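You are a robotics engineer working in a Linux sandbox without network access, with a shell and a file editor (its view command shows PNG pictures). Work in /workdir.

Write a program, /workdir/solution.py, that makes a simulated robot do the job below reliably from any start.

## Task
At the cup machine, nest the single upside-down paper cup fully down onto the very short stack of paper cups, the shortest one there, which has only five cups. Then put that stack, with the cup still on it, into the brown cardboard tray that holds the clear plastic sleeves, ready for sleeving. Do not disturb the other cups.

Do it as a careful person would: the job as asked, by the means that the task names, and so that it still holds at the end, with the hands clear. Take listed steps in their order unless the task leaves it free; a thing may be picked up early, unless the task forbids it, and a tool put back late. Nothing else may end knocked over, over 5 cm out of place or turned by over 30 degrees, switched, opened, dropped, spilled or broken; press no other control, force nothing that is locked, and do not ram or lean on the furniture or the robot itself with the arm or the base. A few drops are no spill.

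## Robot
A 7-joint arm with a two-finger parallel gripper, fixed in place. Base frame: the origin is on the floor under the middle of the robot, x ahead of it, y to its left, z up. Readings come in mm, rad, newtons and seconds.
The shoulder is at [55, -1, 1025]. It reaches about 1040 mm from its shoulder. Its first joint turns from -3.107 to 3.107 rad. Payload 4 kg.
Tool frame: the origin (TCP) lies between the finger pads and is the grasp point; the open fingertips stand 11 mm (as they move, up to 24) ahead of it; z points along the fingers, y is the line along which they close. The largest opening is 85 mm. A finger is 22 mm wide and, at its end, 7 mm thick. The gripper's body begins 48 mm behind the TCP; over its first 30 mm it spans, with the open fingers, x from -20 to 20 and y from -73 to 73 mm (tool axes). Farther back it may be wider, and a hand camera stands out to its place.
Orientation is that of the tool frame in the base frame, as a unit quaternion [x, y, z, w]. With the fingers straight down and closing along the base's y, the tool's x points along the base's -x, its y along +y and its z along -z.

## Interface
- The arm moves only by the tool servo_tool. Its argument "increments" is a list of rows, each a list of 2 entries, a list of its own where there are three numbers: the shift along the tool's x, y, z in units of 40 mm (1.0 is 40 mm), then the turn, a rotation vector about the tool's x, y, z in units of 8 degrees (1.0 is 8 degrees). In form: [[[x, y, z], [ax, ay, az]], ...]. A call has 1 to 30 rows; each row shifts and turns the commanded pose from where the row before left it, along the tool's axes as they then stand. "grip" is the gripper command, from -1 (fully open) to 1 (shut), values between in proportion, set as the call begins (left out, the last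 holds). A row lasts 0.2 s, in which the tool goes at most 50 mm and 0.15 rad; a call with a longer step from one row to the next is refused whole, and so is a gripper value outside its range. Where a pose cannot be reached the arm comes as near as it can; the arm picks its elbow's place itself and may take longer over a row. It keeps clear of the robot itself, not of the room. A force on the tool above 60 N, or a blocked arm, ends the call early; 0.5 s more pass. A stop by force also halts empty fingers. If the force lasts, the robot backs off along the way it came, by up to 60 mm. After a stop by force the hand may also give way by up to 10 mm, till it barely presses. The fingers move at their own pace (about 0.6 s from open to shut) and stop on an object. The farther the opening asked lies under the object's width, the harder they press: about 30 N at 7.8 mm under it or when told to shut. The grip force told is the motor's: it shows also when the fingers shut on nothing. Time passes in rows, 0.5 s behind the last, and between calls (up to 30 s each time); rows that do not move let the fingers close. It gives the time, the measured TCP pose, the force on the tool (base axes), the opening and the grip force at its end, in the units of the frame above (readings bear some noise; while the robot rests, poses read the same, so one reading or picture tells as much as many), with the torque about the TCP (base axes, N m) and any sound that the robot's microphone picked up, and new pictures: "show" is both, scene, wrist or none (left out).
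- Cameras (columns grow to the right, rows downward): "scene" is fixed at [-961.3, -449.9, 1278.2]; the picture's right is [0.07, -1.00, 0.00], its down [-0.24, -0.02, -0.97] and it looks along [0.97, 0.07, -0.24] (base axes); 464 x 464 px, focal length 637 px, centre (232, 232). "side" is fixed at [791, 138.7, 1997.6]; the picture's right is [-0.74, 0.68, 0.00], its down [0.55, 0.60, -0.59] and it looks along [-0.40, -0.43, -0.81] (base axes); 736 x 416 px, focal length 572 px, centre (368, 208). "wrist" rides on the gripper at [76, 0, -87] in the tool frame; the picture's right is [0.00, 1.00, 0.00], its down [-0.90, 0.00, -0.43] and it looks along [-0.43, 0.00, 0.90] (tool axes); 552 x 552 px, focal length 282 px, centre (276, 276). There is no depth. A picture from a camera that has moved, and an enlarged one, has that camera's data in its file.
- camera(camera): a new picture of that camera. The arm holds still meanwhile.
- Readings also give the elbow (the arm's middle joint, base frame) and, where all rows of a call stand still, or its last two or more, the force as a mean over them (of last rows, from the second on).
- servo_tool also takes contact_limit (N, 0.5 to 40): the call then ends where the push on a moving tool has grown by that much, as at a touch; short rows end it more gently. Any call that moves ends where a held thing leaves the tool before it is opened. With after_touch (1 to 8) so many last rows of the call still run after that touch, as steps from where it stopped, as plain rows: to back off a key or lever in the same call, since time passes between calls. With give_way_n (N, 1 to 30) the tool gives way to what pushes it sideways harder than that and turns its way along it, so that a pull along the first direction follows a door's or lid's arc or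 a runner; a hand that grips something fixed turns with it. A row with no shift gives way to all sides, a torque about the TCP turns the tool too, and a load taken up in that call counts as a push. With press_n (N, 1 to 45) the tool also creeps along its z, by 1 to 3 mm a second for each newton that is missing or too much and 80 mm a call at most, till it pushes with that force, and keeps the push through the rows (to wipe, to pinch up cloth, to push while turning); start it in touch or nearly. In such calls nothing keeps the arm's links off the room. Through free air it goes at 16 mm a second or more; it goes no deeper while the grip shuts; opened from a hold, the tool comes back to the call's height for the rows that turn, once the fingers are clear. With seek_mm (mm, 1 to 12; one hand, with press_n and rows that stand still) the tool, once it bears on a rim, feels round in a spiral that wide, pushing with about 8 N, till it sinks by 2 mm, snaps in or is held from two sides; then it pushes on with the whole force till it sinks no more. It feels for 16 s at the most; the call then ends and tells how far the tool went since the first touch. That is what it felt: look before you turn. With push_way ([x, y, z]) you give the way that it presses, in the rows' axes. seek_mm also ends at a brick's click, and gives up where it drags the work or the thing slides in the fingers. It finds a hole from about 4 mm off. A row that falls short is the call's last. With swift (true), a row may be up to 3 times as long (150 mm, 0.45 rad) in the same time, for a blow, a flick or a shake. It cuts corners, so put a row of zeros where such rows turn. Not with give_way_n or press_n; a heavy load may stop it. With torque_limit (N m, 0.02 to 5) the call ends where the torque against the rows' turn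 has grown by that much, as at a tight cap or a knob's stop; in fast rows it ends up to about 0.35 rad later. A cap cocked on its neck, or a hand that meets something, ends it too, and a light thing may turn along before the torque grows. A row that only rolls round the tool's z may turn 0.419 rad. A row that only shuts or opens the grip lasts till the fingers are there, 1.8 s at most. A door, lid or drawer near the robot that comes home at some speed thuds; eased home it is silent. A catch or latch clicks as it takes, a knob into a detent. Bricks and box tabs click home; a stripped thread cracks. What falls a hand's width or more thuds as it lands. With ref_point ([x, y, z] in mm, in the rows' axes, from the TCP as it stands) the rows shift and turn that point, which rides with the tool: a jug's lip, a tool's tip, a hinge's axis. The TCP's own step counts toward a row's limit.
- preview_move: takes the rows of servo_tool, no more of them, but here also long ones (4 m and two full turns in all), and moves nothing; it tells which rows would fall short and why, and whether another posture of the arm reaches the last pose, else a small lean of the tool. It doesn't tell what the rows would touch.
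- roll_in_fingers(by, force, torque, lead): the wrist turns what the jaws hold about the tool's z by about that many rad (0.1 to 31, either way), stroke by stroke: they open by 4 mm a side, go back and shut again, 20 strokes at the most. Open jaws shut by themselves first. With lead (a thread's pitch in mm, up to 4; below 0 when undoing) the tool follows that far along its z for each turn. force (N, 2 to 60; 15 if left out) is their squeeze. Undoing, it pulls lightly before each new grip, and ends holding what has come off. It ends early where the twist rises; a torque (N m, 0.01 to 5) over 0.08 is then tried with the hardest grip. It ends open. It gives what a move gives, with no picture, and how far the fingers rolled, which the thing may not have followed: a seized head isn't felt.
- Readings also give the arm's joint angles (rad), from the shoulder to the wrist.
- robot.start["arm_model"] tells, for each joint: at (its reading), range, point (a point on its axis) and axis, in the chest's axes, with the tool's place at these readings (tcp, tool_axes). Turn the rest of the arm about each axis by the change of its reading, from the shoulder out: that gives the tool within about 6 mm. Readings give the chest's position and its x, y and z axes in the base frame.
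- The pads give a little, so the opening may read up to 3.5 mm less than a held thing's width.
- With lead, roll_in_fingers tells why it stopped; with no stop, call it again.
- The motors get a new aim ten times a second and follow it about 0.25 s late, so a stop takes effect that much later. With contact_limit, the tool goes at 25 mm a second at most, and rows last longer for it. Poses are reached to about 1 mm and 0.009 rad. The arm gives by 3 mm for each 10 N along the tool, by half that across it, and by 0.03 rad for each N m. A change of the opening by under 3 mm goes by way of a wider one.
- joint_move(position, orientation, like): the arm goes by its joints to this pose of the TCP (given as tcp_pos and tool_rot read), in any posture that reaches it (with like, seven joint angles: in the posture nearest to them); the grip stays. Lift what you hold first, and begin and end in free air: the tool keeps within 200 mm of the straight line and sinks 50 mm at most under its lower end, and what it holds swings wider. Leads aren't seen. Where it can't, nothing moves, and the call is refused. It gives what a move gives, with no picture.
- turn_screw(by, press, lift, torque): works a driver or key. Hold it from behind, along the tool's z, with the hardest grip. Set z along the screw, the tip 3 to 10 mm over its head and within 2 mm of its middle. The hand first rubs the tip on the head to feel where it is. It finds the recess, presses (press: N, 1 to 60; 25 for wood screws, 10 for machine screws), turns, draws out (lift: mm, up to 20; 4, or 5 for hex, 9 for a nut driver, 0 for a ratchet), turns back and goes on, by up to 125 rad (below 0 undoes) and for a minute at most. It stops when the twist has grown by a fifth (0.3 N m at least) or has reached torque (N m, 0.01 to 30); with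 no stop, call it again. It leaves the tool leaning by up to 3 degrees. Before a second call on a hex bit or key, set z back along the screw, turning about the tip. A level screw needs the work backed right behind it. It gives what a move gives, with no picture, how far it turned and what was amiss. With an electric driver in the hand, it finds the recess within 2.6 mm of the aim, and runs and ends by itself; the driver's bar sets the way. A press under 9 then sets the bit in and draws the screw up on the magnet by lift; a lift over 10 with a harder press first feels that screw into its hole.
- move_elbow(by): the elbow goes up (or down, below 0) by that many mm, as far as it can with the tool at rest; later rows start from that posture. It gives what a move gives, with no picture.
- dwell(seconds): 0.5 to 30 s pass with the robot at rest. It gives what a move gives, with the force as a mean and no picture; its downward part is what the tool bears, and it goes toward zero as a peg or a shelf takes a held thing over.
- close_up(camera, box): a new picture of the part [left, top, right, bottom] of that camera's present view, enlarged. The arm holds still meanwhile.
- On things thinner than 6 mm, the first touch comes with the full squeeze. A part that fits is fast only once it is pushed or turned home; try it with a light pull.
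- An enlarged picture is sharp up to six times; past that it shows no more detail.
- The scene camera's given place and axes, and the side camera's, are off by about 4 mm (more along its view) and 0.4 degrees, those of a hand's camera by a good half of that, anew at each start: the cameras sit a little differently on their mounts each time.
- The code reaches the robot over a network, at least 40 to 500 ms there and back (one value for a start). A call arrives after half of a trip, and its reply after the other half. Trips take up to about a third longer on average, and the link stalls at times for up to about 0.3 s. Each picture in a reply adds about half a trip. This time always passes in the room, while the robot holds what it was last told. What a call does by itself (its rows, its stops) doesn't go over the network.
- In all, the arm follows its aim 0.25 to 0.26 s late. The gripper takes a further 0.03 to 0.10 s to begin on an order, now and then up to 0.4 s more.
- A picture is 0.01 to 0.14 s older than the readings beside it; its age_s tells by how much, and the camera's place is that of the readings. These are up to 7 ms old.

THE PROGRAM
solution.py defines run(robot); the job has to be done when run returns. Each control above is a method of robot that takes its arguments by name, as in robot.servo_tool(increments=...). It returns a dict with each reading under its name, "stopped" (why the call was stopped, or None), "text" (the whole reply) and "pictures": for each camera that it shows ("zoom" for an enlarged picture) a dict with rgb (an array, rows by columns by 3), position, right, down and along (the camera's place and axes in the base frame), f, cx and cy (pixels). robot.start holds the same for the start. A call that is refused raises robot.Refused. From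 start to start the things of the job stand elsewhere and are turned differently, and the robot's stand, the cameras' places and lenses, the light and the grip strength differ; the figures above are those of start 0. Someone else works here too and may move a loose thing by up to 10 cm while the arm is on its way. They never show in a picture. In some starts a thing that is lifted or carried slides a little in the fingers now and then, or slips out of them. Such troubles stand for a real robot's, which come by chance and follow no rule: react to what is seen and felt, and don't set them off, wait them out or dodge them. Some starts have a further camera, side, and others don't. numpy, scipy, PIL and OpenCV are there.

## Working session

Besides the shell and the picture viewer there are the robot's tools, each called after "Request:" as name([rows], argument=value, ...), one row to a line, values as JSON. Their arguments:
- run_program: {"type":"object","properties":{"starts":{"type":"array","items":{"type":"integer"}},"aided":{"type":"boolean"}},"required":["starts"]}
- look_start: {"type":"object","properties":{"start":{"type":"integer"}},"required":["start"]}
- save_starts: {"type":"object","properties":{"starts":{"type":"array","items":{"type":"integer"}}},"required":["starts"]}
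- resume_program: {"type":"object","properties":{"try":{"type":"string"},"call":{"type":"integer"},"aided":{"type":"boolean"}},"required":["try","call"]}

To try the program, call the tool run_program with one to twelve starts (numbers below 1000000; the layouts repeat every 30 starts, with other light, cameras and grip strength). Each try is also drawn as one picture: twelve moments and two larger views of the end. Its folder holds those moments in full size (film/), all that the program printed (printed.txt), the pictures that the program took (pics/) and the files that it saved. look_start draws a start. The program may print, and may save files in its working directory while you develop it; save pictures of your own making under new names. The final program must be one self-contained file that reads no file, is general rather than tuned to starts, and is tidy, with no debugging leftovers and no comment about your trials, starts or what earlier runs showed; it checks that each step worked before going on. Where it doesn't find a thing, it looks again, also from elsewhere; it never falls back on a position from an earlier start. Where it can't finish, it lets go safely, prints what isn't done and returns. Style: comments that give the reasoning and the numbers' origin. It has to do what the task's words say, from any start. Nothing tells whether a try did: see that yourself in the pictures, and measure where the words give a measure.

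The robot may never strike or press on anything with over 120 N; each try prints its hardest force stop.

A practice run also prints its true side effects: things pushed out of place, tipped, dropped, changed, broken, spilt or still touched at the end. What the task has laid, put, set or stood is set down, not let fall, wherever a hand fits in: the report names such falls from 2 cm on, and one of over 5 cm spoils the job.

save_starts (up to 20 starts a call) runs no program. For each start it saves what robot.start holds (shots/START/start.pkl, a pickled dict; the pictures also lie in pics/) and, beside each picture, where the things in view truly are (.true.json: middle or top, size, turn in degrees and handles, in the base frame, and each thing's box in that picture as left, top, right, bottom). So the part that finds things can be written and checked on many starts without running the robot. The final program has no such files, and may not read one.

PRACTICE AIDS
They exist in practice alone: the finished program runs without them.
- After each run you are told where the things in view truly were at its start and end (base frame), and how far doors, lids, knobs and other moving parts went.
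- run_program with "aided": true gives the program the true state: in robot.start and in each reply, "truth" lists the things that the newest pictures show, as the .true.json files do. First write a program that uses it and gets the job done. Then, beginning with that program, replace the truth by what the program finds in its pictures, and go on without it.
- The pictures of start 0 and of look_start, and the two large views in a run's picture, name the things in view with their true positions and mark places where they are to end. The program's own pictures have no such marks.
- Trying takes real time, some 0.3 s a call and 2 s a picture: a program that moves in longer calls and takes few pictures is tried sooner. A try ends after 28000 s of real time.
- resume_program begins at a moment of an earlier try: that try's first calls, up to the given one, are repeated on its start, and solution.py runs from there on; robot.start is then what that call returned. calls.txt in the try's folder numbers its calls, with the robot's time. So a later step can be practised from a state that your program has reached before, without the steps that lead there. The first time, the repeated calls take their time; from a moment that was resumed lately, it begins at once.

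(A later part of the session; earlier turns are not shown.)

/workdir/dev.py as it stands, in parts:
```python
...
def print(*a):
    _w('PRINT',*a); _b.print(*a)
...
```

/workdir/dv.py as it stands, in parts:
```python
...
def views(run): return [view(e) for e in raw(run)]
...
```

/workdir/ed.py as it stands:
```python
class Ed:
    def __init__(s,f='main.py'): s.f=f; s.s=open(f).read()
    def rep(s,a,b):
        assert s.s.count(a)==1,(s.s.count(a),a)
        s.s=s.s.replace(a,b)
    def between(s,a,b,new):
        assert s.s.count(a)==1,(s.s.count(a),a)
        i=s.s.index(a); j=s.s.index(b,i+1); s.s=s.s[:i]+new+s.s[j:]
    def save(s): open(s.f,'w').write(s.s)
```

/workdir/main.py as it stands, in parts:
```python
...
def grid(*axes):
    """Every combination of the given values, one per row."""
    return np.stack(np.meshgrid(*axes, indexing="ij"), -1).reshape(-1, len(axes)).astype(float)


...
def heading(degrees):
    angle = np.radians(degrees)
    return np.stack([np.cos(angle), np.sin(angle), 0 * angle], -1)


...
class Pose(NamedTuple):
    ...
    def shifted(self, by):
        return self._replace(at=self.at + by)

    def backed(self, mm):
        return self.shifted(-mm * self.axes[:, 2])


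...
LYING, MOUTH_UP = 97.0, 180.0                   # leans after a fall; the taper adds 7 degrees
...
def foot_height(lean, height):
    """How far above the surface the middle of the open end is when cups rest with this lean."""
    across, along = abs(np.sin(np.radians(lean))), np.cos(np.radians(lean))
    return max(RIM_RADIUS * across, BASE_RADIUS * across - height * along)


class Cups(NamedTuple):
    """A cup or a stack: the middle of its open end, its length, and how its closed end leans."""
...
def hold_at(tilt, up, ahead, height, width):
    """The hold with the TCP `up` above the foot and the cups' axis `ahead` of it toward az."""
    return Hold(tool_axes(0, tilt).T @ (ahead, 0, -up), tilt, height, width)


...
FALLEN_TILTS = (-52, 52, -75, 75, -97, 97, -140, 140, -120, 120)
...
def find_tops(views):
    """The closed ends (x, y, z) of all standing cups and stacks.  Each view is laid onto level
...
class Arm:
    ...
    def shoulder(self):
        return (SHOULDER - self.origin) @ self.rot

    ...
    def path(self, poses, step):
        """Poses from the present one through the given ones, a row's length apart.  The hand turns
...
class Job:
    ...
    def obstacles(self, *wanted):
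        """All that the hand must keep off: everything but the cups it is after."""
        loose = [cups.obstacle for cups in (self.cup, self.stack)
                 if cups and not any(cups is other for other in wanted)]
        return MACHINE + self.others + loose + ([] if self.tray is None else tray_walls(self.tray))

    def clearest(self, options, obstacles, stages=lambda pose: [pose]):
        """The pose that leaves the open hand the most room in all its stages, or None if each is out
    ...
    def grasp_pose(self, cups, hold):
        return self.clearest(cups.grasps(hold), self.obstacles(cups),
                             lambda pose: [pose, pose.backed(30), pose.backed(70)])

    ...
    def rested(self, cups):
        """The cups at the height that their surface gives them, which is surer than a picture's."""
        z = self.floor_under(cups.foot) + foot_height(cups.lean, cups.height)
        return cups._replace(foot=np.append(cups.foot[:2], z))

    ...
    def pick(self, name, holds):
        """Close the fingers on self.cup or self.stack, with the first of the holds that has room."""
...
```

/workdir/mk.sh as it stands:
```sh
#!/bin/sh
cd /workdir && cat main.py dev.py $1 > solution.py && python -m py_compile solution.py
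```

```bash
cd /workdir; cat > t_mc.py <<'E'
import numpy as np, main as m, t_g, time
from multiprocessing import Pool
TILTS=[s*t for t in (52,60,68,76,86,97,110,120,130,140) for s in (-1,1)]
def aside(j,hold):
    for lean, azs in ((0, m.COMPASS), (m.LYING, (90, 270)), (-m.LYING, (90, 270))):
        feet = m.grid([-90], (140, 200, 260), [m.LEDGE + m.foot_height(lean, hold.height)])
        pose = j.clearest([hold.pose(foot, az, lean) for foot in feet for az in azs], j.obstacles(),
                             lambda pose: [pose, pose.backed(70), pose.shifted(30 * m.UP)])
        if pose: return lean,round(pose.az),round(pose.tilt)
def test(a):
    run,k0=a; j=t_g.job(run,k0); rng=np.random.default_rng(0); s=f'{run} {j.arm.shoulder.round()}\n'
    for H in (50,75):
        holds={t:m.hold_at(t,0.38*H,7*np.sign(t),H,47.5) for t in TILTS}
        A={t:aside(j,h) for t,h in holds.items()}; s+=f' H{H} '+str(A)+'\n'
        for lean in (97.,180.):
            r=[]
            for i in range(14):
                tw=rng.uniform(0,360); mid=np.array([rng.uniform(-140,-40),rng.uniform(30,200),0])
                c=j.rested(m.Cups(mid-(lean==97)*H/2*m.heading(tw),H,lean,tw))
                ok=next((t for t in TILTS if A[t] and j.grasp_pose(c,holds[t])),None)
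                r.append(ok if ok else f'X{mid[0]:.0f},{mid[1]:.0f},{tw:.0f}')
            s+=f'   lean {lean} {r}\n'
    return s
if __name__=='__main__':
    with Pool(2) as p:
        for s in p.map(test,[('024_start7',10),('024_start8',15),('019_start100',4),('019_start104',5)],1): print(s)
E
time python t_mc.py
```

```text
024_start7 [-579.    2. 1025.]
 H50 {-52: (97.0, 90, 45), 52: (-97.0, 90, -45), -60: (97.0, 90, 37), 60: (-97.0, 90, -37), -68: (97.0, 90, 29), 68: (-97.0, 90, -29), -76: (0, 160, -76), 76: (0, 340, 76), -86: (97.0, 90, 11), 86: (-97.0, 90, -11), -97: (97.0, 90, 0), 97: (-97.0, 90, 0), -110: (97.0, 90, -13), 110: (-97.0, 90, 13), -120: (97.0, 90, -23), 120: (-97.0, 90, 23), -130: (97.0, 90, -33), 130: (-97.0, 90, 33), -140: (97.0, 90, -43), 140: (-97.0, 90, 43)}
   lean 97.0 ['X-113,37,229', -120, 68, 'X-58,30,337', -60, 'X-54,122,63', 'X-98,35,108', -110, 52, -120, 110, 86, 52, -52]
   lean 180.0 [-110, -110, 110, 110, -110, 110, 110, -110, 110, -110, 110, -110, -110, -110]
 H75 {-52: (0, 160, -52), 52: (0, 320, 52), -60: (0, 160, -60), 60: (0, 330, 60), -68: (0, 160, -68), 68: (0, 330, 68), -76: (0, 170, -76), 76: (0, 340, 76), -86: (97.0, 90, 11), 86: (-97.0, 90, -11), -97: (97.0, 90, 0), 97: (-97.0, 90, 0), -110: (97.0, 90, -13), 110: (-97.0, 90, 13), -120: (97.0, 90, -23), 120: (-97.0, 90, 23), -130: (97.0, 90, -33), 130: (-97.0, 90, 33), -140: (97.0, 90, -43), 140: (-97.0, 90, 43)}
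   lean 97.0 [-52, 76, 'X-43,33,334', -140, 'X-43,181,54', 97, 'X-48,75,289', 60, -120, 'X-68,33,10', -52, 'X-56,41,24', -52, 97]
   lean 180.0 [110, -110, 110, 110, -110, 110, 110, -110, 110, -110, -110, -110, 110, -110]

024_start8 [-578.   51. 1025.]
 H50 {-52: (97.0, 90, 45), 52: (-97.0, 90, -45), -60: (97.0, 90, 37), 60: (-97.0, 90, -37), -68: (97.0, 90, 29), 68: (-97.0, 90, -29), -76: (0, 160, -76), 76: (0, 340, 76), -86: (97.0, 90, 11), 86: (-97.0, 90, -11), -97: (97.0, 90, 0), 97: (-97.0, 90, 0), -110: (97.0, 90, -13), 110: (-97.0, 90, 13), -120: (97.0, 90, -23), 120: (-97.0, 90, 23), -130: (97.0, 90, -33), 130: (-97.0, 90, 33), -140: (97.0, 90, -43), 140: (-97.0, 90, 43)}
   lean 97.0 ['X-113,37,229', -120, 68, 'X-58,30,337', -60, 'X-54,122,63', 'X-98,35,108', -110, 52, -120, 110, 86, 52, -52]
   lean 180.0 [-110, -110, 110, 110, -110, 110, 110, -110, 110, 110, 110, 110, -110, -110]
 H75 {-52: (0, 160, -52), 52: (0, 320, 52), -60: (0, 160, -60), 60: (0, 330, 60), -68: (0, 160, -68), 68: (0, 330, 68), -76: (0, 170, -76), 76: (0, 340, 76), -86: (97.0, 90, 11), 86: (-97.0, 90, -11), -97: (97.0, 90, 0), 97: (-97.0, 90, 0), -110: (97.0, 90, -13), 110: (-97.0, 90, 13), -120: (97.0, 90, -23), 120: (-97.0, 90, 23), -130: (97.0, 90, -33), 130: (-97.0, 90, 33), -140: (97.0, 90, -43), 140: (-97.0, 90, 43)}
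   lean 97.0 [-52, -86, 'X-43,33,334', -140, 'X-43,181,54', 97, 'X-48,75,289', 60, -120, 'X-68,33,10', -52, 'X-56,41,24', -52, 97]
   lean 180.0 [110, 110, 110, 110, -110, 110, 110, -110, 110, -110, -110, -110, 110, -110]

019_start100 [-562.   10. 1025.]
 H50 {-52: (97.0, 90, 45), 52: (-97.0, 90, -45), -60: (97.0, 90, 37), 60: (-97.0, 90, -37), -68: (97.0, 90, 29), 68: (-97.0, 90, -29), -76: (0, 170, -76), 76: (0, 340, 76), -86: (97.0, 90, 11), 86: (-97.0, 90, -11), -97: (97.0, 90, 0), 97: (-97.0, 90, 0), -110: (97.0, 90, -13), 110: (-97.0, 90, 13), -120: (97.0, 90, -23), 120: (-97.0, 90, 23), -130: (97.0, 90, -33), 130: (-97.0, 90, 33), -140: (97.0, 90, -43), 140: (-97.0, 90, 43)}
   lean 97.0 ['X-113,37,229', -120, 68, 'X-58,30,337', -60, 'X-54,122,63', 'X-98,35,108', -110, 60, -120, 110, 86, 52, -52]
   lean 180.0 [-110, -110, 110, 110, -110, 110, 110, -110, 110, -110, 110, -110, -110, -110]
 H75 {-52: (0, 170, -52), 52: (0, 320, 52), -60: (0, 170, -60), 60: (0, 330, 60), -68: (0, 170, -68), 68: (0, 330, 68), -76: (0, 170, -76), 76: (0, 340, 76), -86: (97.0, 90, 11), 86: (-97.0, 90, -11), -97: (97.0, 90, 0), 97: (-97.0, 90, 0), -110: (97.0, 90, -13), 110: (-97.0, 90, 13), -120: (97.0, 90, -23), 120: (-97.0, 90, 23), -130: (97.0, 90, -33), 130: (-97.0, 90, 33), -140: (97.0, 90, -43), 140: (-97.0, 90, 43)}
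   lean 97.0 [-52, 76, 'X-43,33,334', -140, 'X-43,181,54', 97, 'X-48,75,289', 60, -120, 'X-68,33,10', -52, 'X-56,41,24', -52, 97]
   lean 180.0 [110, -110, 110, 110, -110, 110, 110, -110, 110, -110, -110, -110, 110, -110]

019_start104 [-579.  100. 1025.]
 H50 {-52: (97.0, 90, 45), 52: (-97.0, 90, -45), -60: (97.0, 90, 37), 60: (-97.0, 90, -37), -68: (97.0, 90, 29), 68: (-97.0, 90, -29), -76: (0, 170, -76), 76: (-97.0, 90, -21), -86: (97.0, 90, 11), 86: (-97.0, 90, -11), -97: (97.0, 90, 0), 97: (-97.0, 90, 0), -110: (97.0, 90, -13), 110: (-97.0, 90, 13), -120: (97.0, 90, -23), 120: (-97.0, 90, 23), -130: (97.0, 90, -33), 130: (-97.0, 90, 33), -140: (97.0, 90, -43), 140: (-97.0, 90, 43)}
   lean 97.0 ['X-113,37,229', -120, 68, 'X-58,30,337', -60, 'X-54,122,63', 'X-98,35,108', 97, 52, -120, 110, 86, 52, -52]
   lean 180.0 [-110, -110, 110, 110, -110, 110, 110, -110, 110, 110, 110, 110, 110, 110]
 H75 {-52: (0, 170, -52), 52: (0, 320, 52), -60: (0, 160, -60), 60: (0, 330, 60), -68: (0, 170, -68), 68: (0, 330, 68), -76: (0, 170, -76), 76: (0, 330, 76), -86: (97.0, 90, 11), 86: (-97.0, 90, -11), -97: (97.0, 90, 0), 97: (-97.0, 90, 0), -110: (97.0, 90, -13), 110: (-97.0, 90, 13), -120: (97.0, 90, -23), 120: (-97.0, 90, 23), -130: (97.0, 90, -33), 130: (-97.0, 90, 33), -140: (97.0, 90, -43), 140: (-97.0, 90, 43)}
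   lean 97.0 [52, -86, 'X-43,33,334', -140, 'X-43,181,54', 97, 'X-48,75,289', 68, -120, 'X-68,33,10', -52, 'X-56,41,24', -52, 97]
   lean 180.0 [110, 110, 110, 110, -110, 110, 110, -110, 110, -110, -110, -110, 110, -110]

real	0m45.597s
user	1m28.216s
sys	0m1.741s
```

```bash
cd /workdir; cat > /tmp/e.py <<'E'
import sys; sys.path.insert(0,'/workdir')
from ed import Ed
e=Ed()
e.between('# Fallen cups are held round their middle.','HOVER =','')
e.rep('''def filled(x, y, z, step):''','''def fallen_holds(cups):
    """The holds for fallen cups, best first.  Tilts up to 76 degrees let the hand stand them up; the
    others serve to lay them where it can.  Mouth up, a hold near the rim keeps the fingers off the ledge."""
    up, tilts = (28, (52, 60, 68, 76, 86, 97, 110, 130)) if cups.lean == LYING else (18, (140, 125, 110))
    return [hold_at(side * tilt, up, side * 7, cups.height, 47.5) for tilt in tilts for side in (-1, 1)]


def filled(x, y, z, step):''')
e.rep('''        height = getattr(self, name).height
        self.pick(name, [hold_at(tilt, 28, 7 * np.sign(tilt), height, 47.5) for tilt in FALLEN_TILTS])
''','''        self.pick(name, fallen_holds(getattr(self, name)))
''')
e.save()
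E
python /tmp/e.py && (cat inj.py; echo "_PLAN={7:'cup_beside',8:'stack_back',9:'stack_back',10:'cup_beside',12:'cup_top'}") > /tmp/x.py; ./mk.sh /tmp/x.py; echo ok
```

```text
ok
```

Request:
run_program(starts=[7,8,9,10], aided=true)

```text
start 7: the program ran to its end; ended at 340 s after 140 calls; force stops 0; side effects: none; picture: runs/025_start7/film.png
truly, at the start (base frame, mm): paper cup stack middle [552.0, -376.0, 970.0], turned -9.0 degrees; cardboard tray middle [128.0, -612.0, 784.0], turned -135.0 degrees; top cup middle [709.0, -87.0, 947.0], turned 85.0 degrees; paper cup stack middle [710.0, -87.0, 895.0], turned 85.0 degrees; top cup middle [752.0, 30.0, 956.0], turned -106.0 degrees; top cup middle [658.0, 113.0, 876.0], turned -160.0 degrees; top cup middle [576.0, 180.0, 876.0], turned 66.0 degrees; top cup middle [359.0, -314.0, 872.0], turned 61.0 degrees; paper cup stack middle [752.0, 31.0, 903.0], turned -106.0 degrees; top cup middle [502.0, -219.0, 775.0], turned -135.0 degrees; top cup middle [502.0, 247.0, 876.0], turned -135.0 degrees; counted cup stack middle [658.0, 113.0, 823.0], turned -160.0 degrees; counted cup stack middle [576.0, 180.0, 823.0], turned 66.0 degrees; paper cup stack middle [710.0, -87.0, 809.0], turned 85.0 degrees; paper cup stack middle [361.0, -314.0, 821.0], turned 61.0 degrees; top cup middle [323.0, -353.0, 876.0], turned -105.0 degrees
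truly, at the end (base frame, mm): paper cup stack middle [128.0, -629.0, 797.0], turned 2.0 degrees; cardboard tray middle [128.0, -612.0, 784.0], turned -135.0 degrees; top cup middle [709.0, -87.0, 947.0], turned 85.0 degrees; top cup middle [752.0, 30.0, 956.0], turned -106.0 degrees; paper cup stack middle [710.0, -87.0, 895.0], turned 85.0 degrees; paper cup stack middle [752.0, 31.0, 903.0], turned -106.0 degrees; top cup middle [658.0, 113.0, 876.0], turned -160.0 degrees; paper cup stack middle [710.0, -87.0, 809.0], turned 85.0 degrees; top cup middle [576.0, 180.0, 876.0], turned 66.0 degrees; counted cup stack middle [658.0, 113.0, 823.0], turned -160.0 degrees; paper cup stack middle [753.0, 32.0, 813.0], turned -106.0 degrees; counted cup stack middle [576.0, 180.0, 823.0], turned 66.0 degrees; top cup middle [502.0, 247.0, 876.0], turned -135.0 degrees; deck start button middle [580.0, -434.0, 955.0], slid to -0.0 (shut 0.0, open 3.0); top cup middle [359.0, -314.0, 872.0], turned 61.0 degrees
truly, parts that move: deck start button slides from 0 (shut) to 3 (open) mm: -0 at the start, -0 to -0 on the way, -0 at the end; deck stop button slides from 0 (shut) to 3 (open) mm: -0 at the start, -0 to -0 on the way, -0 at the end; main switch turns from 0 (shut) to 90 (open) degrees: 90 at the start, 90 to 90 on the way, 90 at the end; heater switch turns from 0 (shut) to 60 (open) degrees: 0 at the start, 0 to 0 on the way, 0 at the end; green start button slides from 0 (shut) to 4 (open) mm: -0 at the start, -0 to -0 on the way, -0 at the end; red stop button slides from 0 (shut) to 4 (open) mm: -0 at the start, -0 to -0 on the way, -0 at the end; mould carousel turns from 0 (shut) to 360 (open) degrees: 0 at the start, 0 to 0 on the way, 0 at the end
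SCENARIO cup_beside
Setback: injected
Done: the cup is nested on the short stack, and the stack stands in the tray.

start 8: the program ran to its end; ended at 987 s after 334 calls; force stops 1, the hardest at 84 N; side effects: stack upper tipped; stack upper/cap tipped; stack upper/cap was pushed out of place; stack upper was pushed out of place; stack upper/cap came off; stack upper/cap was dropped, not set down; picture: runs/025_start8/film.png
truly, at the start (base frame, mm): paper cup stack middle [524.0, -401.0, 970.0], turned -141.0 degrees; cardboard tray middle [93.0, -648.0, 784.0], turned -135.0 degrees; top cup middle [324.0, -349.0, 872.0], turned 61.0 degrees; top cup middle [288.0, -389.0, 876.0], turned -105.0 degrees; top cup middle [301.0, -446.0, 880.0], turned -135.0 degrees; top cup middle [301.0, -507.0, 918.0], turned -80.0 degrees; top cup middle [363.0, -524.0, 939.0], turned 15.0 degrees; paper cup stack middle [326.0, -349.0, 821.0], turned 61.0 degrees; top cup middle [410.0, -546.0, 977.0], turned -168.0 degrees; top cup middle [343.0, -476.0, 880.0], turned 135.0 degrees; paper cup stack middle [289.0, -388.0, 823.0], turned -105.0 degrees; top cup middle [224.0, -470.0, 859.0], turned 134.0 degrees; paper cup stack middle [301.0, -508.0, 865.0], turned -80.0 degrees; paper cup stack middle [302.0, -445.0, 825.0], turned -135.0 degrees; paper cup stack middle [363.0, -525.0, 886.0], turned 15.0 degrees; paper cup stack middle [410.0, -546.0, 924.0], turned -168.0 degrees
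truly, at the end (base frame, mm): paper cup stack middle [95.0, -665.0, 797.0], turned -26.0 degrees; cardboard tray middle [93.0, -648.0, 784.0], turned -135.0 degrees; top cup middle [95.0, -665.0, 812.0], turned 163.0 degrees; plastic sleeve middle [56.0, -681.0, 775.0]; plastic sleeve middle [83.0, -665.0, 762.0]; block of sleeves middle [87.0, -667.0, 757.0]; red plastic end cap middle [185.0, -664.0, 762.0], turned -135.0 degrees; paper cup stack middle [211.0, -611.0, 821.0], turned -57.0 degrees; paper cup stack middle [205.0, -519.0, 815.0], turned 174.0 degrees; paper cup stack middle [233.0, -564.0, 819.0], turned 55.0 degrees; top cup middle [206.0, -518.0, 859.0], turned 174.0 degrees; paper cup stack middle [271.0, -637.0, 819.0], turned 119.0 degrees; paper cup stack middle [271.0, -637.0, 916.0], turned 119.0 degrees; paper cup stack middle [283.0, -579.0, 821.0], turned 26.0 degrees; paper cup stack middle [224.0, -470.0, 815.0], turned 134.0 degrees; top cup middle [224.0, -470.0, 859.0], turned 134.0 degrees
truly, parts that move: deck stop button slides from 0 (shut) to 3 (open) mm: -0 at the start, -0 to -0 on the way, -0 at the end; deck start button slides from 0 (shut) to 3 (open) mm: -0 at the start, -0 to -0 on the way, -0 at the end; main switch turns from 0 (shut) to 90 (open) degrees: 90 at the start, 90 to 90 on the way, 90 at the end; green start button slides from 0 (shut) to 4 (open) mm: -0 at the start, -0 to -0 on the way, -0 at the end; red stop button slides from 0 (shut) to 4 (open) mm: -0 at the start, -0 to -0 on the way, -0 at the end; mould carousel turns from 0 (shut) to 360 (open) degrees: 0 at the start, 0 to 0 on the way, 0 at the end
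SCENARIO stack_back
Setback: injected
Setback: stopped in row 16: the force on the tool passed its limit at 84 N (the readings are from after the stop); the commanded pose is now the measured one
Setback: stopped in row 3: the arm was blocked (hand on something outside); the commanded pose is now the measured one
Setback: stopped in row 1: the force on the tool changed by as much as was asked; the commanded pose now lies on the row's line, as far along as the tool got
Setback: stopped in row 2: the force on the tool changed by as much as was asked; the commanded pose now lies on the row's line, as far along as the tool got
Setback: stopped in row 2: the arm was blocked (hand on something outside); the commanded pose is now the measured one
Setback: stopped in row 3: the force on the tool changed by as much as was asked; the commanded pose now lies on the row's line, as far along as the tool got
Setback: no room for the fingers at the cup
Setback: stopped in row 3: the force on the tool changed by as much as was asked; the commanded pose now lies on the row's line, as far along as the tool got
Not done: the stack is not known to stand in the tray (too many setbacks).

start 9: the program ran to its end; ended at 367 s after 148 calls; force stops 0; side effects: none; picture: runs/025_start9/film.png
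truly, at the start (base frame, mm): paper cup stack middle [492.0, -393.0, 970.0], turned -136.0 degrees; cardboard tray middle [58.0, -612.0, 784.0], turned -135.0 degrees; top cup middle [189.0, -435.0, 859.0], turned 134.0 degrees; top cup middle [171.0, -483.0, 859.0], turned 174.0 degrees; top cup middle [265.0, -472.0, 918.0], turned -80.0 degrees; top cup middle [252.0, -353.0, 876.0], turned -105.0 degrees; top cup middle [265.0, -410.0, 880.0], turned -135.0 degrees; top cup middle [236.0, -601.0, 968.0], turned 119.0 degrees; paper cup stack middle [189.0, -434.0, 815.0], turned 134.0 degrees; paper cup stack middle [170.0, -483.0, 815.0], turned 174.0 degrees; paper cup stack middle [265.0, -473.0, 865.0], turned -80.0 degrees; top cup middle [327.0, -488.0, 939.0], turned 15.0 degrees; top cup middle [289.0, -314.0, 872.0], turned 61.0 degrees; paper cup stack middle [235.0, -601.0, 916.0], turned 119.0 degrees; cup shell stack middle [204.0, -711.0, 1180.0], turned -135.0 degrees; top cup middle [308.0, -441.0, 880.0], turned 135.0 degrees
truly, at the end (base frame, mm): paper cup stack middle [58.0, -628.0, 797.0], turned 81.0 degrees; cardboard tray middle [58.0, -612.0, 784.0], turned -135.0 degrees; top cup middle [639.0, -87.0, 947.0], turned 85.0 degrees; top cup middle [681.0, 30.0, 956.0], turned -106.0 degrees; paper cup stack middle [639.0, -87.0, 895.0], turned 85.0 degrees; paper cup stack middle [681.0, 31.0, 903.0], turned -106.0 degrees; top cup middle [587.0, 113.0, 876.0], turned -160.0 degrees; paper cup stack middle [639.0, -87.0, 809.0], turned 85.0 degrees; top cup middle [506.0, 180.0, 876.0], turned 66.0 degrees; counted cup stack middle [587.0, 113.0, 823.0], turned -160.0 degrees; paper cup stack middle [682.0, 32.0, 813.0], turned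 -106.0 degrees; counted cup stack middle [506.0, 180.0, 823.0], turned 66.0 degrees; deck stop button middle [527.0, -416.0, 955.0], slid to -0.0 (shut 0.0, open 3.0); top cup middle [569.0, 251.0, 876.0], turned 133.0 degrees; top cup middle [431.0, 247.0, 876.0], turned -135.0 degrees; deck start button middle [509.0, -434.0, 955.0], slid to -0.0 (shut 0.0, open 3.0)
truly, parts that move: deck start button slides from 0 (shut) to 3 (open) mm: -0 at the start, -0 to -0 on the way, -0 at the end; deck stop button slides from 0 (shut) to 3 (open) mm: -0 at the start, -0 to -0 on the way, -0 at the end; mould carousel turns from 0 (shut) to 360 (open) degrees: 0 at the start, 0 to 0 on the way, 0 at the end
SCENARIO stack_back
Setback: injected
Done: the cup is nested on the short stack, and the stack stands in the tray.

start 10: the program ran to its end; ended at 781 s after 242 calls; force stops 4, the hardest at 83 N; side effects: stack tipped; stack upper tipped; stack tipped; stack upper tipped; stack was pushed out of place; stack was pushed out of place; picture: runs/025_start10/film.png
truly, at the start (base frame, mm): paper cup stack middle [660.0, 81.0, 970.0], turned -162.0 degrees; cardboard tray middle [524.0, -392.0, 784.0], turned -90.0 degrees; top cup middle [476.0, -18.0, 872.0], turned 106.0 degrees; top cup middle [478.0, -72.0, 876.0], turned -60.0 degrees; top cup middle [528.0, -103.0, 880.0], turned -90.0 degrees; top cup middle [571.0, -146.0, 918.0], turned -35.0 degrees; paper cup stack middle [477.0, -16.0, 821.0], turned 106.0 degrees; top cup middle [627.0, -114.0, 939.0], turned 60.0 degrees; paper cup stack middle [479.0, -70.0, 823.0], turned -60.0 degrees; top cup middle [579.0, -94.0, 880.0], turned 180.0 degrees; top cup middle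 [676.0, -96.0, 977.0], turned -123.0 degrees; top cup middle [491.0, -174.0, 859.0], turned 179.0 degrees; paper cup stack middle [529.0, -102.0, 825.0], turned -90.0 degrees; paper cup stack middle [572.0, -147.0, 865.0], turned -35.0 degrees; paper cup stack middle [627.0, -115.0, 886.0], turned 60.0 degrees; deck start button middle [717.0, 53.0, 955.0], slid to -0.0 (shut 0.0, open 3.0)
truly, at the end (base frame, mm): paper cup stack middle [660.0, 81.0, 970.0], turned -162.0 degrees; cardboard tray middle [524.0, -392.0, 784.0], turned -90.0 degrees; top cup middle [536.0, 269.0, 772.0], turned -4.0 degrees; paper cup stack middle [580.0, 352.0, 776.0], turned 174.0 degrees; paper cup stack middle [589.0, 439.0, 775.0], turned 174.0 degrees; top cup middle [280.0, 485.0, 876.0], turned 111.0 degrees; deck stop button middle [717.0, 79.0, 955.0], slid to -0.0 (shut 0.0, open 3.0); paper cup stack middle [477.0, -16.0, 821.0], turned 106.0 degrees; top cup middle [476.0, -18.0, 872.0], turned 106.0 degrees; deck start button middle [717.0, 53.0, 955.0], slid to -0.0 (shut 0.0, open 3.0); paper cup stack middle [591.0, -41.0, 817.0], turned 53.0 degrees; counted cup stack middle [180.0, 480.0, 823.0], turned -90.0 degrees; top cup middle [180.0, 480.0, 876.0], turned -90.0 degrees; paper cup stack middle [479.0, -70.0, 823.0], turned -60.0 degrees; paper cup stack middle [641.0, -58.0, 825.0], turned 28.0 degrees; top cup middle [478.0, -72.0, 876.0], turned -60.0 degrees
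truly, parts that move: deck start button slides from 0 (shut) to 3 (open) mm: -0 at the start, -0 to -0 on the way, -0 at the end; deck stop button slides from 0 (shut) to 3 (open) mm: -0 at the start, -0 to -0 on the way, -0 at the end; main switch turns from 0 (shut) to 90 (open) degrees: 90 at the start, 90 to 90 on the way, 90 at the end; green start button slides from 0 (shut) to 4 (open) mm: -0 at the start, -0 to -0 on the way, -0 at the end; red stop button slides from 0 (shut) to 4 (open) mm: -0 at the start, -0 to -0 on the way, -0 at the end
SCENARIO cup_beside
Setback: injected
Setback: stopped in row 17: the force on the tool passed its limit at 83 N (the readings are from after the stop); the commanded pose is now the measured one
Setback: stopped in row 17: the force on the tool passed its limit at 74 N (the readings are from after the stop); the commanded pose is now the measured one
Setback: stopped in row 17: the force on the tool passed its limit at 76 N (the readings are from after the stop); the commanded pose is now the measured one
Setback: stopped in row 17: the force on the tool passed its limit at 77 N (the readings are from after the stop); the commanded pose is now the measured one
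Setback: stopped in row 3: the force on the tool changed by as much as was asked; the commanded pose now lies on the row's line, as far along as the tool got
Setback: the cups are no longer where they were
Setback: the cups are no longer where they were
Setback: the cups are no longer where they were
Setback: the cups are no longer where they were
Not done: the cup is not known to be nested, and the stack is not known to stand in the tray (the cups are no longer where they were).
```

```bash
cd /workdir; for s in 8 10; do echo "#### $s"; sed -n '/INJECT/,$p' runs/025_start$s/log.txt | grep -v "swing \[\|find_t\|look.*az180 t-30 op 8" | cut -c1-210 | head -56; done
```

```text
#### 8
INJECT slip at [-16.6 86.3 1010.3]
   move [-16.5 86.3 1010.3] az180 t-45 op 41.2 0.0 T 124.6 q -0.5 0.2 0.2 2.0 -0.1 0.1 -0.0 e[-476.0 77.0 1435.0] injected 
PRINT Setback: injected
== free_hand
   move [-16.5 86.3 1010.3] az180 t-45 op 41.2 0.2 T 125.5 q -0.5 0.2 0.2 2.0 -0.1 0.1 -0.0 e[-476.0 77.0 1435.0]  
   grip [-16.0 85.6 1010.5] az180 t-45 op 60.0 0.0 T 126.8   
   move [-65.6 86.8 1061.3] az180 t-45 op 60.0 0.1 T 130.2 q -0.2 0.1 0.5 2.1 0.2 0.2 -0.2 e[-550.0 63.0 1446.0]  
== survey [-20.0 15.0 0.0]
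   grip [-65.4 86.7 1061.2] az180 t-45 op 85.4 0.1 T 131.5   
   move [-223.6 -44.7 1167.1] az180 t-30 op 85.4 0.0 T 133.8 q -0.3 -0.3 0.6 1.8 0.1 1.1 0.1 e[-692.0 -17.0 1425.0]  
== fallen (_,_,_,_,_) 75.00
    fit_outline ([-169.9 -434.0 777.9 98.0],0.52) 25.5s
    fit_outline ([-105.5 83.3 827.8 0.0],0.78) 5.4s
== put_right stack
== pick stack (Hold([-16.9 0.0 -9.3],-140,75.00,47.50),Hold([16.9 0.0 -9.3],140,75.00,47.50),Hold([-18.8 0.0 -4.6],-125,75.00,47.50),Hold([18.8 0.0 -4.6],125,75.00,47.50),Hold([-19.3 0.0 0.4],-110,75.00,47.50),
   grip [-182.4 344.6 1166.1] az180 t-30 op 59.8 0.0 T 185.6   
   move [-105.3 137.3 862.4] az270 t40 op 59.8 0.0 T 190.0 q -0.2 0.8 0.1 1.4 0.5 1.3 0.8 e[-316.0 223.0 1302.0]  
   look [-105.2 137.2 862.2] az270 t40 op 59.8 0.1 T 190.9   #20 | st [-104.8 81.8 790.0] t180 | cup [-104.8 81.8 775.0] t180
    fit_outline ([-105.7 84.1 826.2 0.0],0.63) 0.8s
   move [-105.8 118.6 840.7] az270 t40 op 59.8 0.1 T 192.9 q -0.2 0.9 0.1 1.5 0.6 1.2 0.8 e[-306.0 224.0 1300.0]  
   move [-105.7 120.5 840.9] az270 t40 op 59.8 0.0 T 193.7 q -0.2 0.9 0.1 1.5 0.6 1.2 0.8 e[-307.0 221.0 1302.0]  
   move [-106.8 90.8 806.6] az270 t40 op 59.8 0.1 T 196.2 q -0.2 0.9 0.1 1.6 0.6 1.1 0.7 e[-292.0 216.0 1288.0]  
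   grip [-106.8 91.1 806.9] az270 t40 op 50.0 32.5 T 198.0   
== set_aside
   move [-107.9 91.6 827.0] az270 t40 op 50.0 32.2 T 198.9 q -0.2 0.9 0.1 1.6 0.6 1.1 0.8 e[-300.0 212.0 1299.0]  
   move [-106.5 90.9 847.6] az270 t40 op 50.0 32.8 T 199.9 q -0.2 0.8 0.1 1.5 0.6 1.2 0.8 e[-308.0 207.0 1310.0]  
   move [-89.0 217.3 848.8] az270 t-43 op 50.0 33.4 T 203.0 q -1.3 0.9 -0.7 1.7 -0.3 0.7 1.8 e[-289.0 -121.0 1279.0]  
   raise_elbow [-89.3 217.9 848.3] az270 t-43 op 50.0 31.7 T 205.1 q -1.0 0.8 -0.2 1.7 -0.8 0.9 2.2 e[-284.0 -25.0 1317.0]  
   move [-90.4 219.0 812.3] az270 t-43 op 50.0 32.3 T 206.2 q -1.0 0.9 -0.3 1.7 -0.8 0.8 2.3 e[-267.0 -32.0 1295.0]  
   look [-90.5 219.2 812.6] az270 t-43 op 50.0 32.6 T 207.1   #21 | st [-92.1 234.5 802.0] t97 | cup [-92.8 249.4 800.0] t97
    fit_outline ([-15.7 -1.5 -11.2 -141.8],0.75) 2.3s
== lower [-90.0 200.0 777.9] 270 3 97.00
   move [-89.5 218.8 784.1] az270 t-44 op 50.0 32.1 T 211.8 q -1.1 0.9 -0.3 1.7 -0.8 0.8 2.3 e[-254.0 -45.0 1269.0] stopped in row 8: the force on the tool changed by as much as was aske 
   look [-88.5 219.8 784.1] az270 t-44 op 50.0 31.8 T 212.6   #22 | st [-90.6 234.5 774.0] t96 | cup [-90.6 250.1 772.0] t96
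    fit_outline ([-16.0 -1.4 -11.2 -141.9],0.76) 2.4s
== release
   grip [-88.5 219.7 784.0] az270 t-44 op 59.2 0.0 T 216.4   
   move [-87.8 169.7 834.4] az270 t-44 op 60.2 0.0 T 217.9 q -1.1 0.9 -0.2 1.7 -0.7 0.9 2.3 e[-284.0 -64.0 1305.0]  
== survey [-40.0 30.0 0.0]
   grip [-88.1 169.8 834.0] az270 t-44 op 85.4 0.0 T 219.2   
   move [-191.6 169.8 1148.3] az270 t-44 op 85.4 0.1 T 222.1 q -1.2 0.2 -0.2 1.6 -0.7 1.6 1.9 e[-496.0 8.0 1433.0]  
   move [-240.7 -30.0 1151.1] az180 t-30 op 85.4 0.1 T 225.6 q -1.6 -0.3 -0.2 1.9 -0.4 1.1 0.6 e[-662.0 130.0 1430.0]  
   move [-241.3 -30.7 1167.1] az180 t-30 op 85.4 0.0 T 226.4 q -1.6 -0.3 -0.2 1.8 -0.4 1.2 0.6 e[-667.0 132.0 1429.0]  
== fallen (_,_,_,_,_) 75.00
    fit_outline ([-91.9 200.2 780.3 89.8],0.85) 22.5s
    fit_outline ([-148.1 -61.2 816.9 0.0],0.58) 4.9s
== put_right stack
== pick stack <16>
   grip [-202.6 359.6 1166.4] az180 t-30 op 60.4 0.2 T 275.9   
   move [-93.1 305.0 924.9] az257 t19 op 60.4 0.2 T 279.7 q -0.2 0.8 -0.0 1.1 0.3 1.5 0.6 e[-325.0 227.0 1315.0] stopped in row 16: the force on the tool passed its limit at 84 N (the 
PRINT Setback: stopped in row 16: the force on the tool passed its limit at 84 N (the readings are from after the stop); the commanded pose is now the measured one
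== free_hand
   move [-91.7 303.2 927.3] az257 t21 op 60.4 0.1 T 280.7 q -0.2 0.9 -0.0 0.9 0.3 1.6 0.7 e[-310.0 232.0 1293.0]  
   grip [-91.6 303.1 927.3] az257 t21 op 60.4 0.0 T 281.8   
   move [-85.5 329.6 989.1] az257 t22 op 60.4 0.0 T 285.3 q -0.1 0.9 -0.0 0.6 0.3 1.9 0.7 e[-303.0 250.0 1276.0]  
== survey [-0.0 0.0 0.0]
#### 10
INJECT slip at [-14.0 90.5 1057.4]
   move [-14.1 90.9 1057.5] az85 t20 op 37.3 0.1 T 82.5 q 0.3 0.6 0.6 1.1 -0.7 1.6 -1.4 e[-322.0 64.0 1368.0] injected 
PRINT Setback: injected
== free_hand
   move [-14.1 90.9 1057.5] az85 t20 op 37.3 0.1 T 83.3 q 0.3 0.6 0.6 1.1 -0.7 1.6 -1.4 e[-322.0 64.0 1368.0]  
   grip [-14.1 90.9 1057.5] az85 t20 op 60.0 0.0 T 84.5   
   move [-16.3 66.3 1124.0] az85 t20 op 60.0 0.0 T 87.9 q 0.2 0.6 0.6 0.9 -0.7 1.8 -1.4 e[-325.0 44.0 1370.0]  
== survey [-20.0 15.0 0.0]
   grip [-16.7 66.4 1123.4] az85 t20 op 85.2 0.1 T 89.1   
   move [-222.2 -44.8 1167.6] az180 t-30 op 85.2 0.0 T 92.9 q 0.6 -0.4 0.5 1.9 0.3 1.1 -0.1 e[-686.0 -92.0 1415.0]  
   swing REFUSED
   move [-222.4 -44.2 1167.3] az180 t-30 op 85.2 0.1 T 93.8 q 0.6 -0.4 0.5 1.9 0.3 1.1 -0.1 e[-689.0 -88.0 1414.0]  
== fallen (_,_,_,_,_) 50.00 None
    fit_outline ([-166.4 87.5 779.9 13.5],0.81) 21.7s
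    fit_outline ([-33.0 -32.3 785.2 0.0],0.59) 6.0s
== put_right cup
== pick cup <16>
   grip [-182.3 345.0 1166.9] az180 t-30 op 59.9 0.0 T 144.1   
   move [-125.1 96.9 846.3] az193 t11 op 59.9 0.0 T 147.2 q 0.3 0.7 0.2 1.6 -0.1 1.1 0.1 e[-310.0 80.0 1351.0]  
   look [-125.6 96.7 846.0] az193 t11 op 59.9 0.0 T 148.0   #15 | st [39.0 86.0 970.0] t0 | cup [-143.0 91.0 772.0] t96
    fit_outline ([-165.6 86.7 776.2 14.2],0.61) 3.6s
   move [-129.8 95.5 823.3] az194 t11 op 59.9 0.0 T 152.6 q 0.3 0.7 0.2 1.6 -0.1 1.0 0.2 e[-301.0 85.0 1343.0]  
   move [-138.2 94.8 778.9] az194 t11 op 59.9 0.1 T 155.0 q 0.3 0.8 0.2 1.7 -0.1 0.9 0.2 e[-279.0 93.0 1325.0]  
   grip [-137.9 93.8 778.9] az194 t11 op 45.1 9.3 T 156.2   
   grip [-137.9 93.9 779.0] az194 t11 op 45.1 31.1 T 157.4   
== set_aside
   move [-137.8 93.9 798.4] az194 t11 op 45.1 30.8 T 158.2 q 0.3 0.7 0.2 1.7 -0.1 0.9 0.2 e[-290.0 90.0 1336.0]  
   move [-138.9 93.9 799.2] az270 t11 op 45.1 31.8 T 161.2 q 0.3 0.7 -0.1 1.8 0.3 0.7 1.0 e[-307.0 77.0 1356.0]  
   move [-90.5 288.6 797.2] az270 t11 op 45.1 30.8 T 163.1 q 0.6 0.9 -0.1 1.3 0.3 1.1 0.8 e[-280.0 180.0 1286.0]  
   move [-90.0 289.5 809.2] az270 t11 op 45.1 30.8 T 163.9 q 0.6 0.9 -0.1 1.3 0.3 1.1 0.8 e[-283.0 182.0 1292.0]  
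   look [-90.1 289.3 808.8] az270 t11 op 45.1 31.3 T 164.7   #16 | st [39.0 86.0 970.0] t0 | cup [-91.0 285.0 804.0] t96
    fit_outline ([-26.1 0.2 10.9 -76.0],0.62) 1.6s
== lower [-90.0 260.0 775.0] 270 3 97.00
   move [-89.7 288.9 801.0] az270 t12 op 45.1 31.5 T 167.6 q 0.6 0.9 -0.1 1.3 0.3 1.1 0.8 e[-284.0 190.0 1286.0] stopped in row 3: the force on the tool changed by as much as was aske 
   look [-89.7 289.2 801.8] az270 t12 op 45.1 30.8 T 168.6   #17 | st [39.0 86.0 970.0] t0 | cup [-91.0 285.0 797.0] t98
    fit_outline ([-26.1 0.0 11.2 -76.0],0.60) 2.1s
== release
   grip [-89.7 289.2 801.8] az270 t12 op 60.1 0.2 T 172.0   
   move [-90.0 305.5 870.9] az270 t13 op 60.1 0.1 T 173.4 q 0.6 0.8 -0.1 1.2 0.3 1.3 0.8 e[-303.0 183.0 1307.0]  
== survey [-40.0 30.0 0.0]
   grip [-89.7 305.2 870.6] az270 t13 op 85.0 0.0 T 174.6   
   move [-241.4 -29.5 1169.0] az180 t-30 op 85.0 0.1 T 178.3 q -0.0 -0.4 0.1 1.9 -0.0 1.1 0.2 e[-708.0 7.0 1420.0]  
== fallen (_,_,_,_,_) 50.00 None
    fit_outline ([-81.8 252.1 778.1 92.0],0.83) 22.7s
    fit_outline ([-85.2 279.8 795.2 0.0],0.62) 5.0s
== put_right cup
== pick cup <16>
   grip [-202.6 360.1 1166.3] az180 t-30 op 60.1 0.0 T 228.1   
   move [-82.0 351.1 898.8] az266 t31 op 60.1 0.1 T 232.2 q 0.8 1.1 0.0 0.6 0.4 1.8 0.7 e[-302.0 281.0 1212.0] stopped in row 17: the force on the tool passed its limit at 83 N (the 
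PRINT Setback: stopped in row 17: the force on the tool passed its limit at 83 N (the readings are from after the stop); the commanded pose is now the measured one
== free_hand
   move [-80.3 348.9 901.6] az266 t31 op 60.1 0.1 T 233.1 q 0.8 1.2 0.0 0.4 0.3 1.9 0.8 e[-284.0 285.0 1181.0]  
   grip [-81.4 348.4 901.8] az266 t31 op 60.1 0.1 T 234.1   
   move [-82.2 359.5 916.9] az266 t32 op 60.1 0.1 T 235.7 q 0.9 1.3 0.4 0.3 0.0 2.1 0.9 e[-292.0 309.0 1152.0]  
== survey [-0.0 0.0 0.0]
   grip [-82.2 359.5 916.9] az266 t32 op 84.9 0.1 T 236.9   
```

View /workdir/runs/025_start10/film.png

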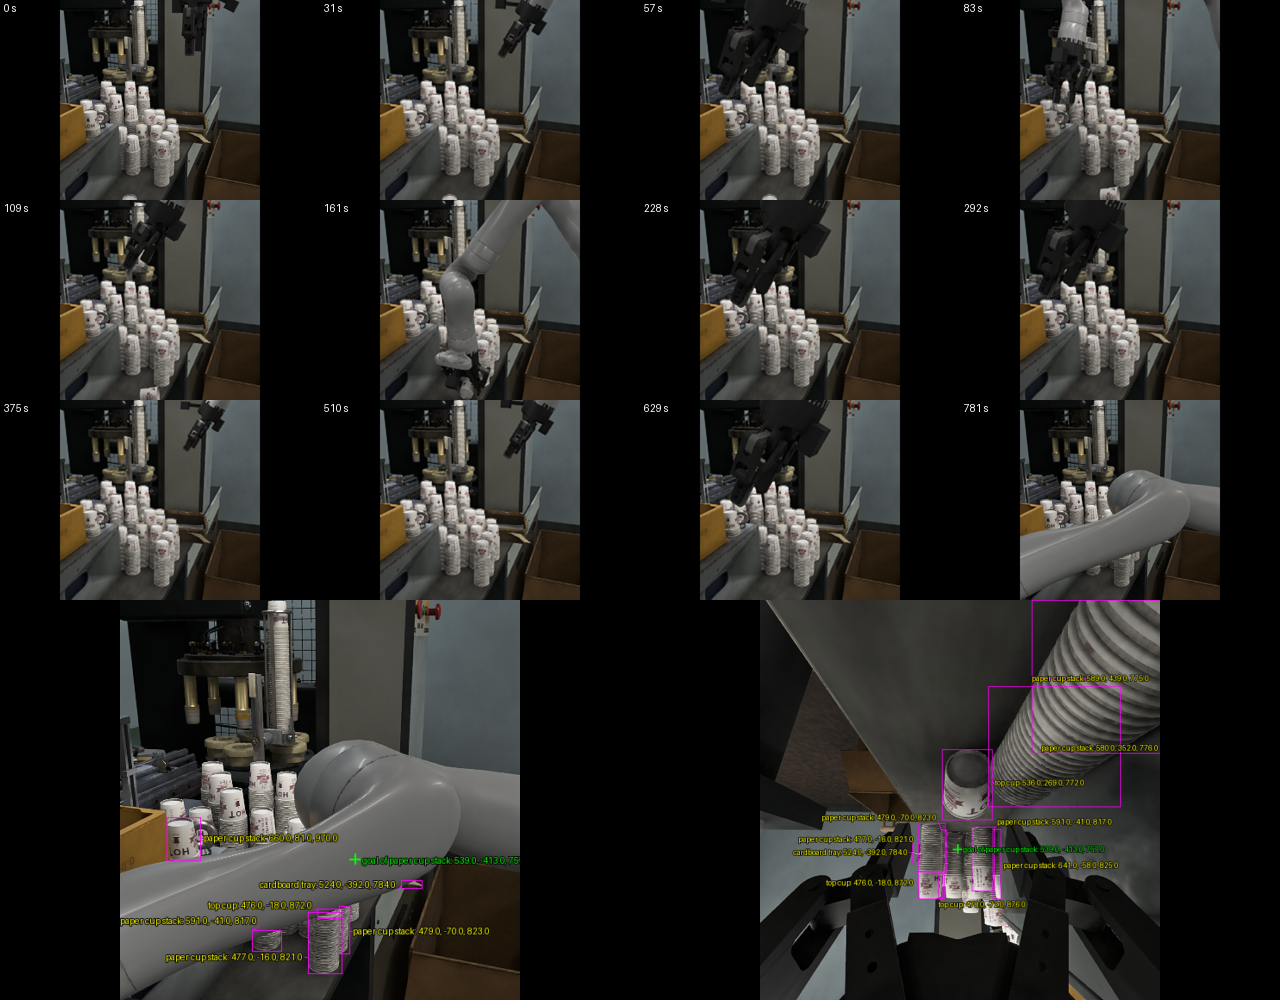

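```bash
cd /workdir; cat > /tmp/t.py <<'E'
import sys; sys.path.insert(0,'/workdir')
import numpy as np, main as m, dv, t_g
for run,k0 in (('025_start8',15),('025_start8',23),('025_start10',10),('019_start100',4)):
    V=dv.views(run)[k0:k0+5]
    T=m.find_tops(V); print(run,k0,[tuple(t.astype(int).tolist()) for t in sorted(T,key=lambda t:-t[1])])
raw=dv.raw('025_start8')
seen={}
for e in raw[:20]:
    for t in e['truth'] or []:
        if t['name']=='top cup':
            c=(np.array(t['centre'])-e['S']['o'])@e['S']['R']; seen[tuple((c[:2]/8).round())]=(c+[0,0,25]).round().astype(int).tolist()
print(sorted(seen.values(),key=lambda c:-c[1]))
E
python /tmp/t.py
```

```text
025_start8 15 [(-144, -10, 890), (136, -34, 985), (-32, -36, 885), (16, -52, 900), (-144, -64, 895), (-44, -86, 900), (50, -90, 1000), (-94, -96, 900), (4, -108, 960), (-52, -138, 940), (-132, -166, 880), (-14, -206, 890), (-112, -214, 880), (-60, -228, 880), (66, -234, 1010), (16, -252, 990), (-40, -276, 885)]
025_start8 23 [(-146, -12, 900), (136, -34, 985), (-32, -36, 880), (14, -52, 900), (-144, -64, 895), (-44, -88, 900), (50, -90, 1000), (-94, -96, 900), (4, -108, 960), (-50, -140, 935), (-132, -166, 885), (-14, -206, 890), (-112, -214, 880), (-60, -228, 880), (66, -234, 1010), (16, -252, 990), (-42, -274, 890)]
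025_start10 10 [(40, 86, 1000), (-144, -12, 895), (136, -34, 985), (-32, -36, 880), (18, -50, 900), (-144, -64, 900), (-42, -86, 900), (50, -90, 1000), (-94, -96, 900), (4, -108, 960), (96, -124, 1010), (-48, -138, 935), (-130, -166, 880), (-14, -206, 890), (-110, -212, 880), (-60, -228, 880), (68, -234, 1010), (18, -252, 990), (-38, -276, 885)]
019_start100 4 [(-110, 158, 800), (40, 86, 1000), (-144, -8, 890), (136, -34, 985), (-32, -36, 880), (16, -52, 900), (172, -56, 945), (-142, -64, 895), (-42, -86, 900), (52, -90, 1000), (-94, -96, 900), (6, -108, 955), (94, -124, 1015), (-52, -138, 940), (-132, -166, 880), (-14, -206, 890), (-112, -214, 885), (-60, -228, 880), (68, -234, 1010), (18, -252, 990), (-40, -276, 885)]
[[-346, 586, 901], [-446, 575, 901], [-111, 508, 981], [-236, 500, 901], [-341, 491, 901], [-441, 486, 901], [-57, 395, 972], [-110, 155, 800], [-21, 97, 1069], [33, 92, 1010], [26, 84, 1010], [-145, -12, 897], [137, -34, 989], [-142, -66, 901], [112, -77, 964], [-42, -89, 905], [55, -91, 1002], [-93, -97, 905], [6, -108, 964], [95, -123, 1018], [-50, -140, 943], [131, -160, 1027], [-130, -169, 884], [-109, -215, 884], [70, -236, 1014], [21, -253, 993]]
```

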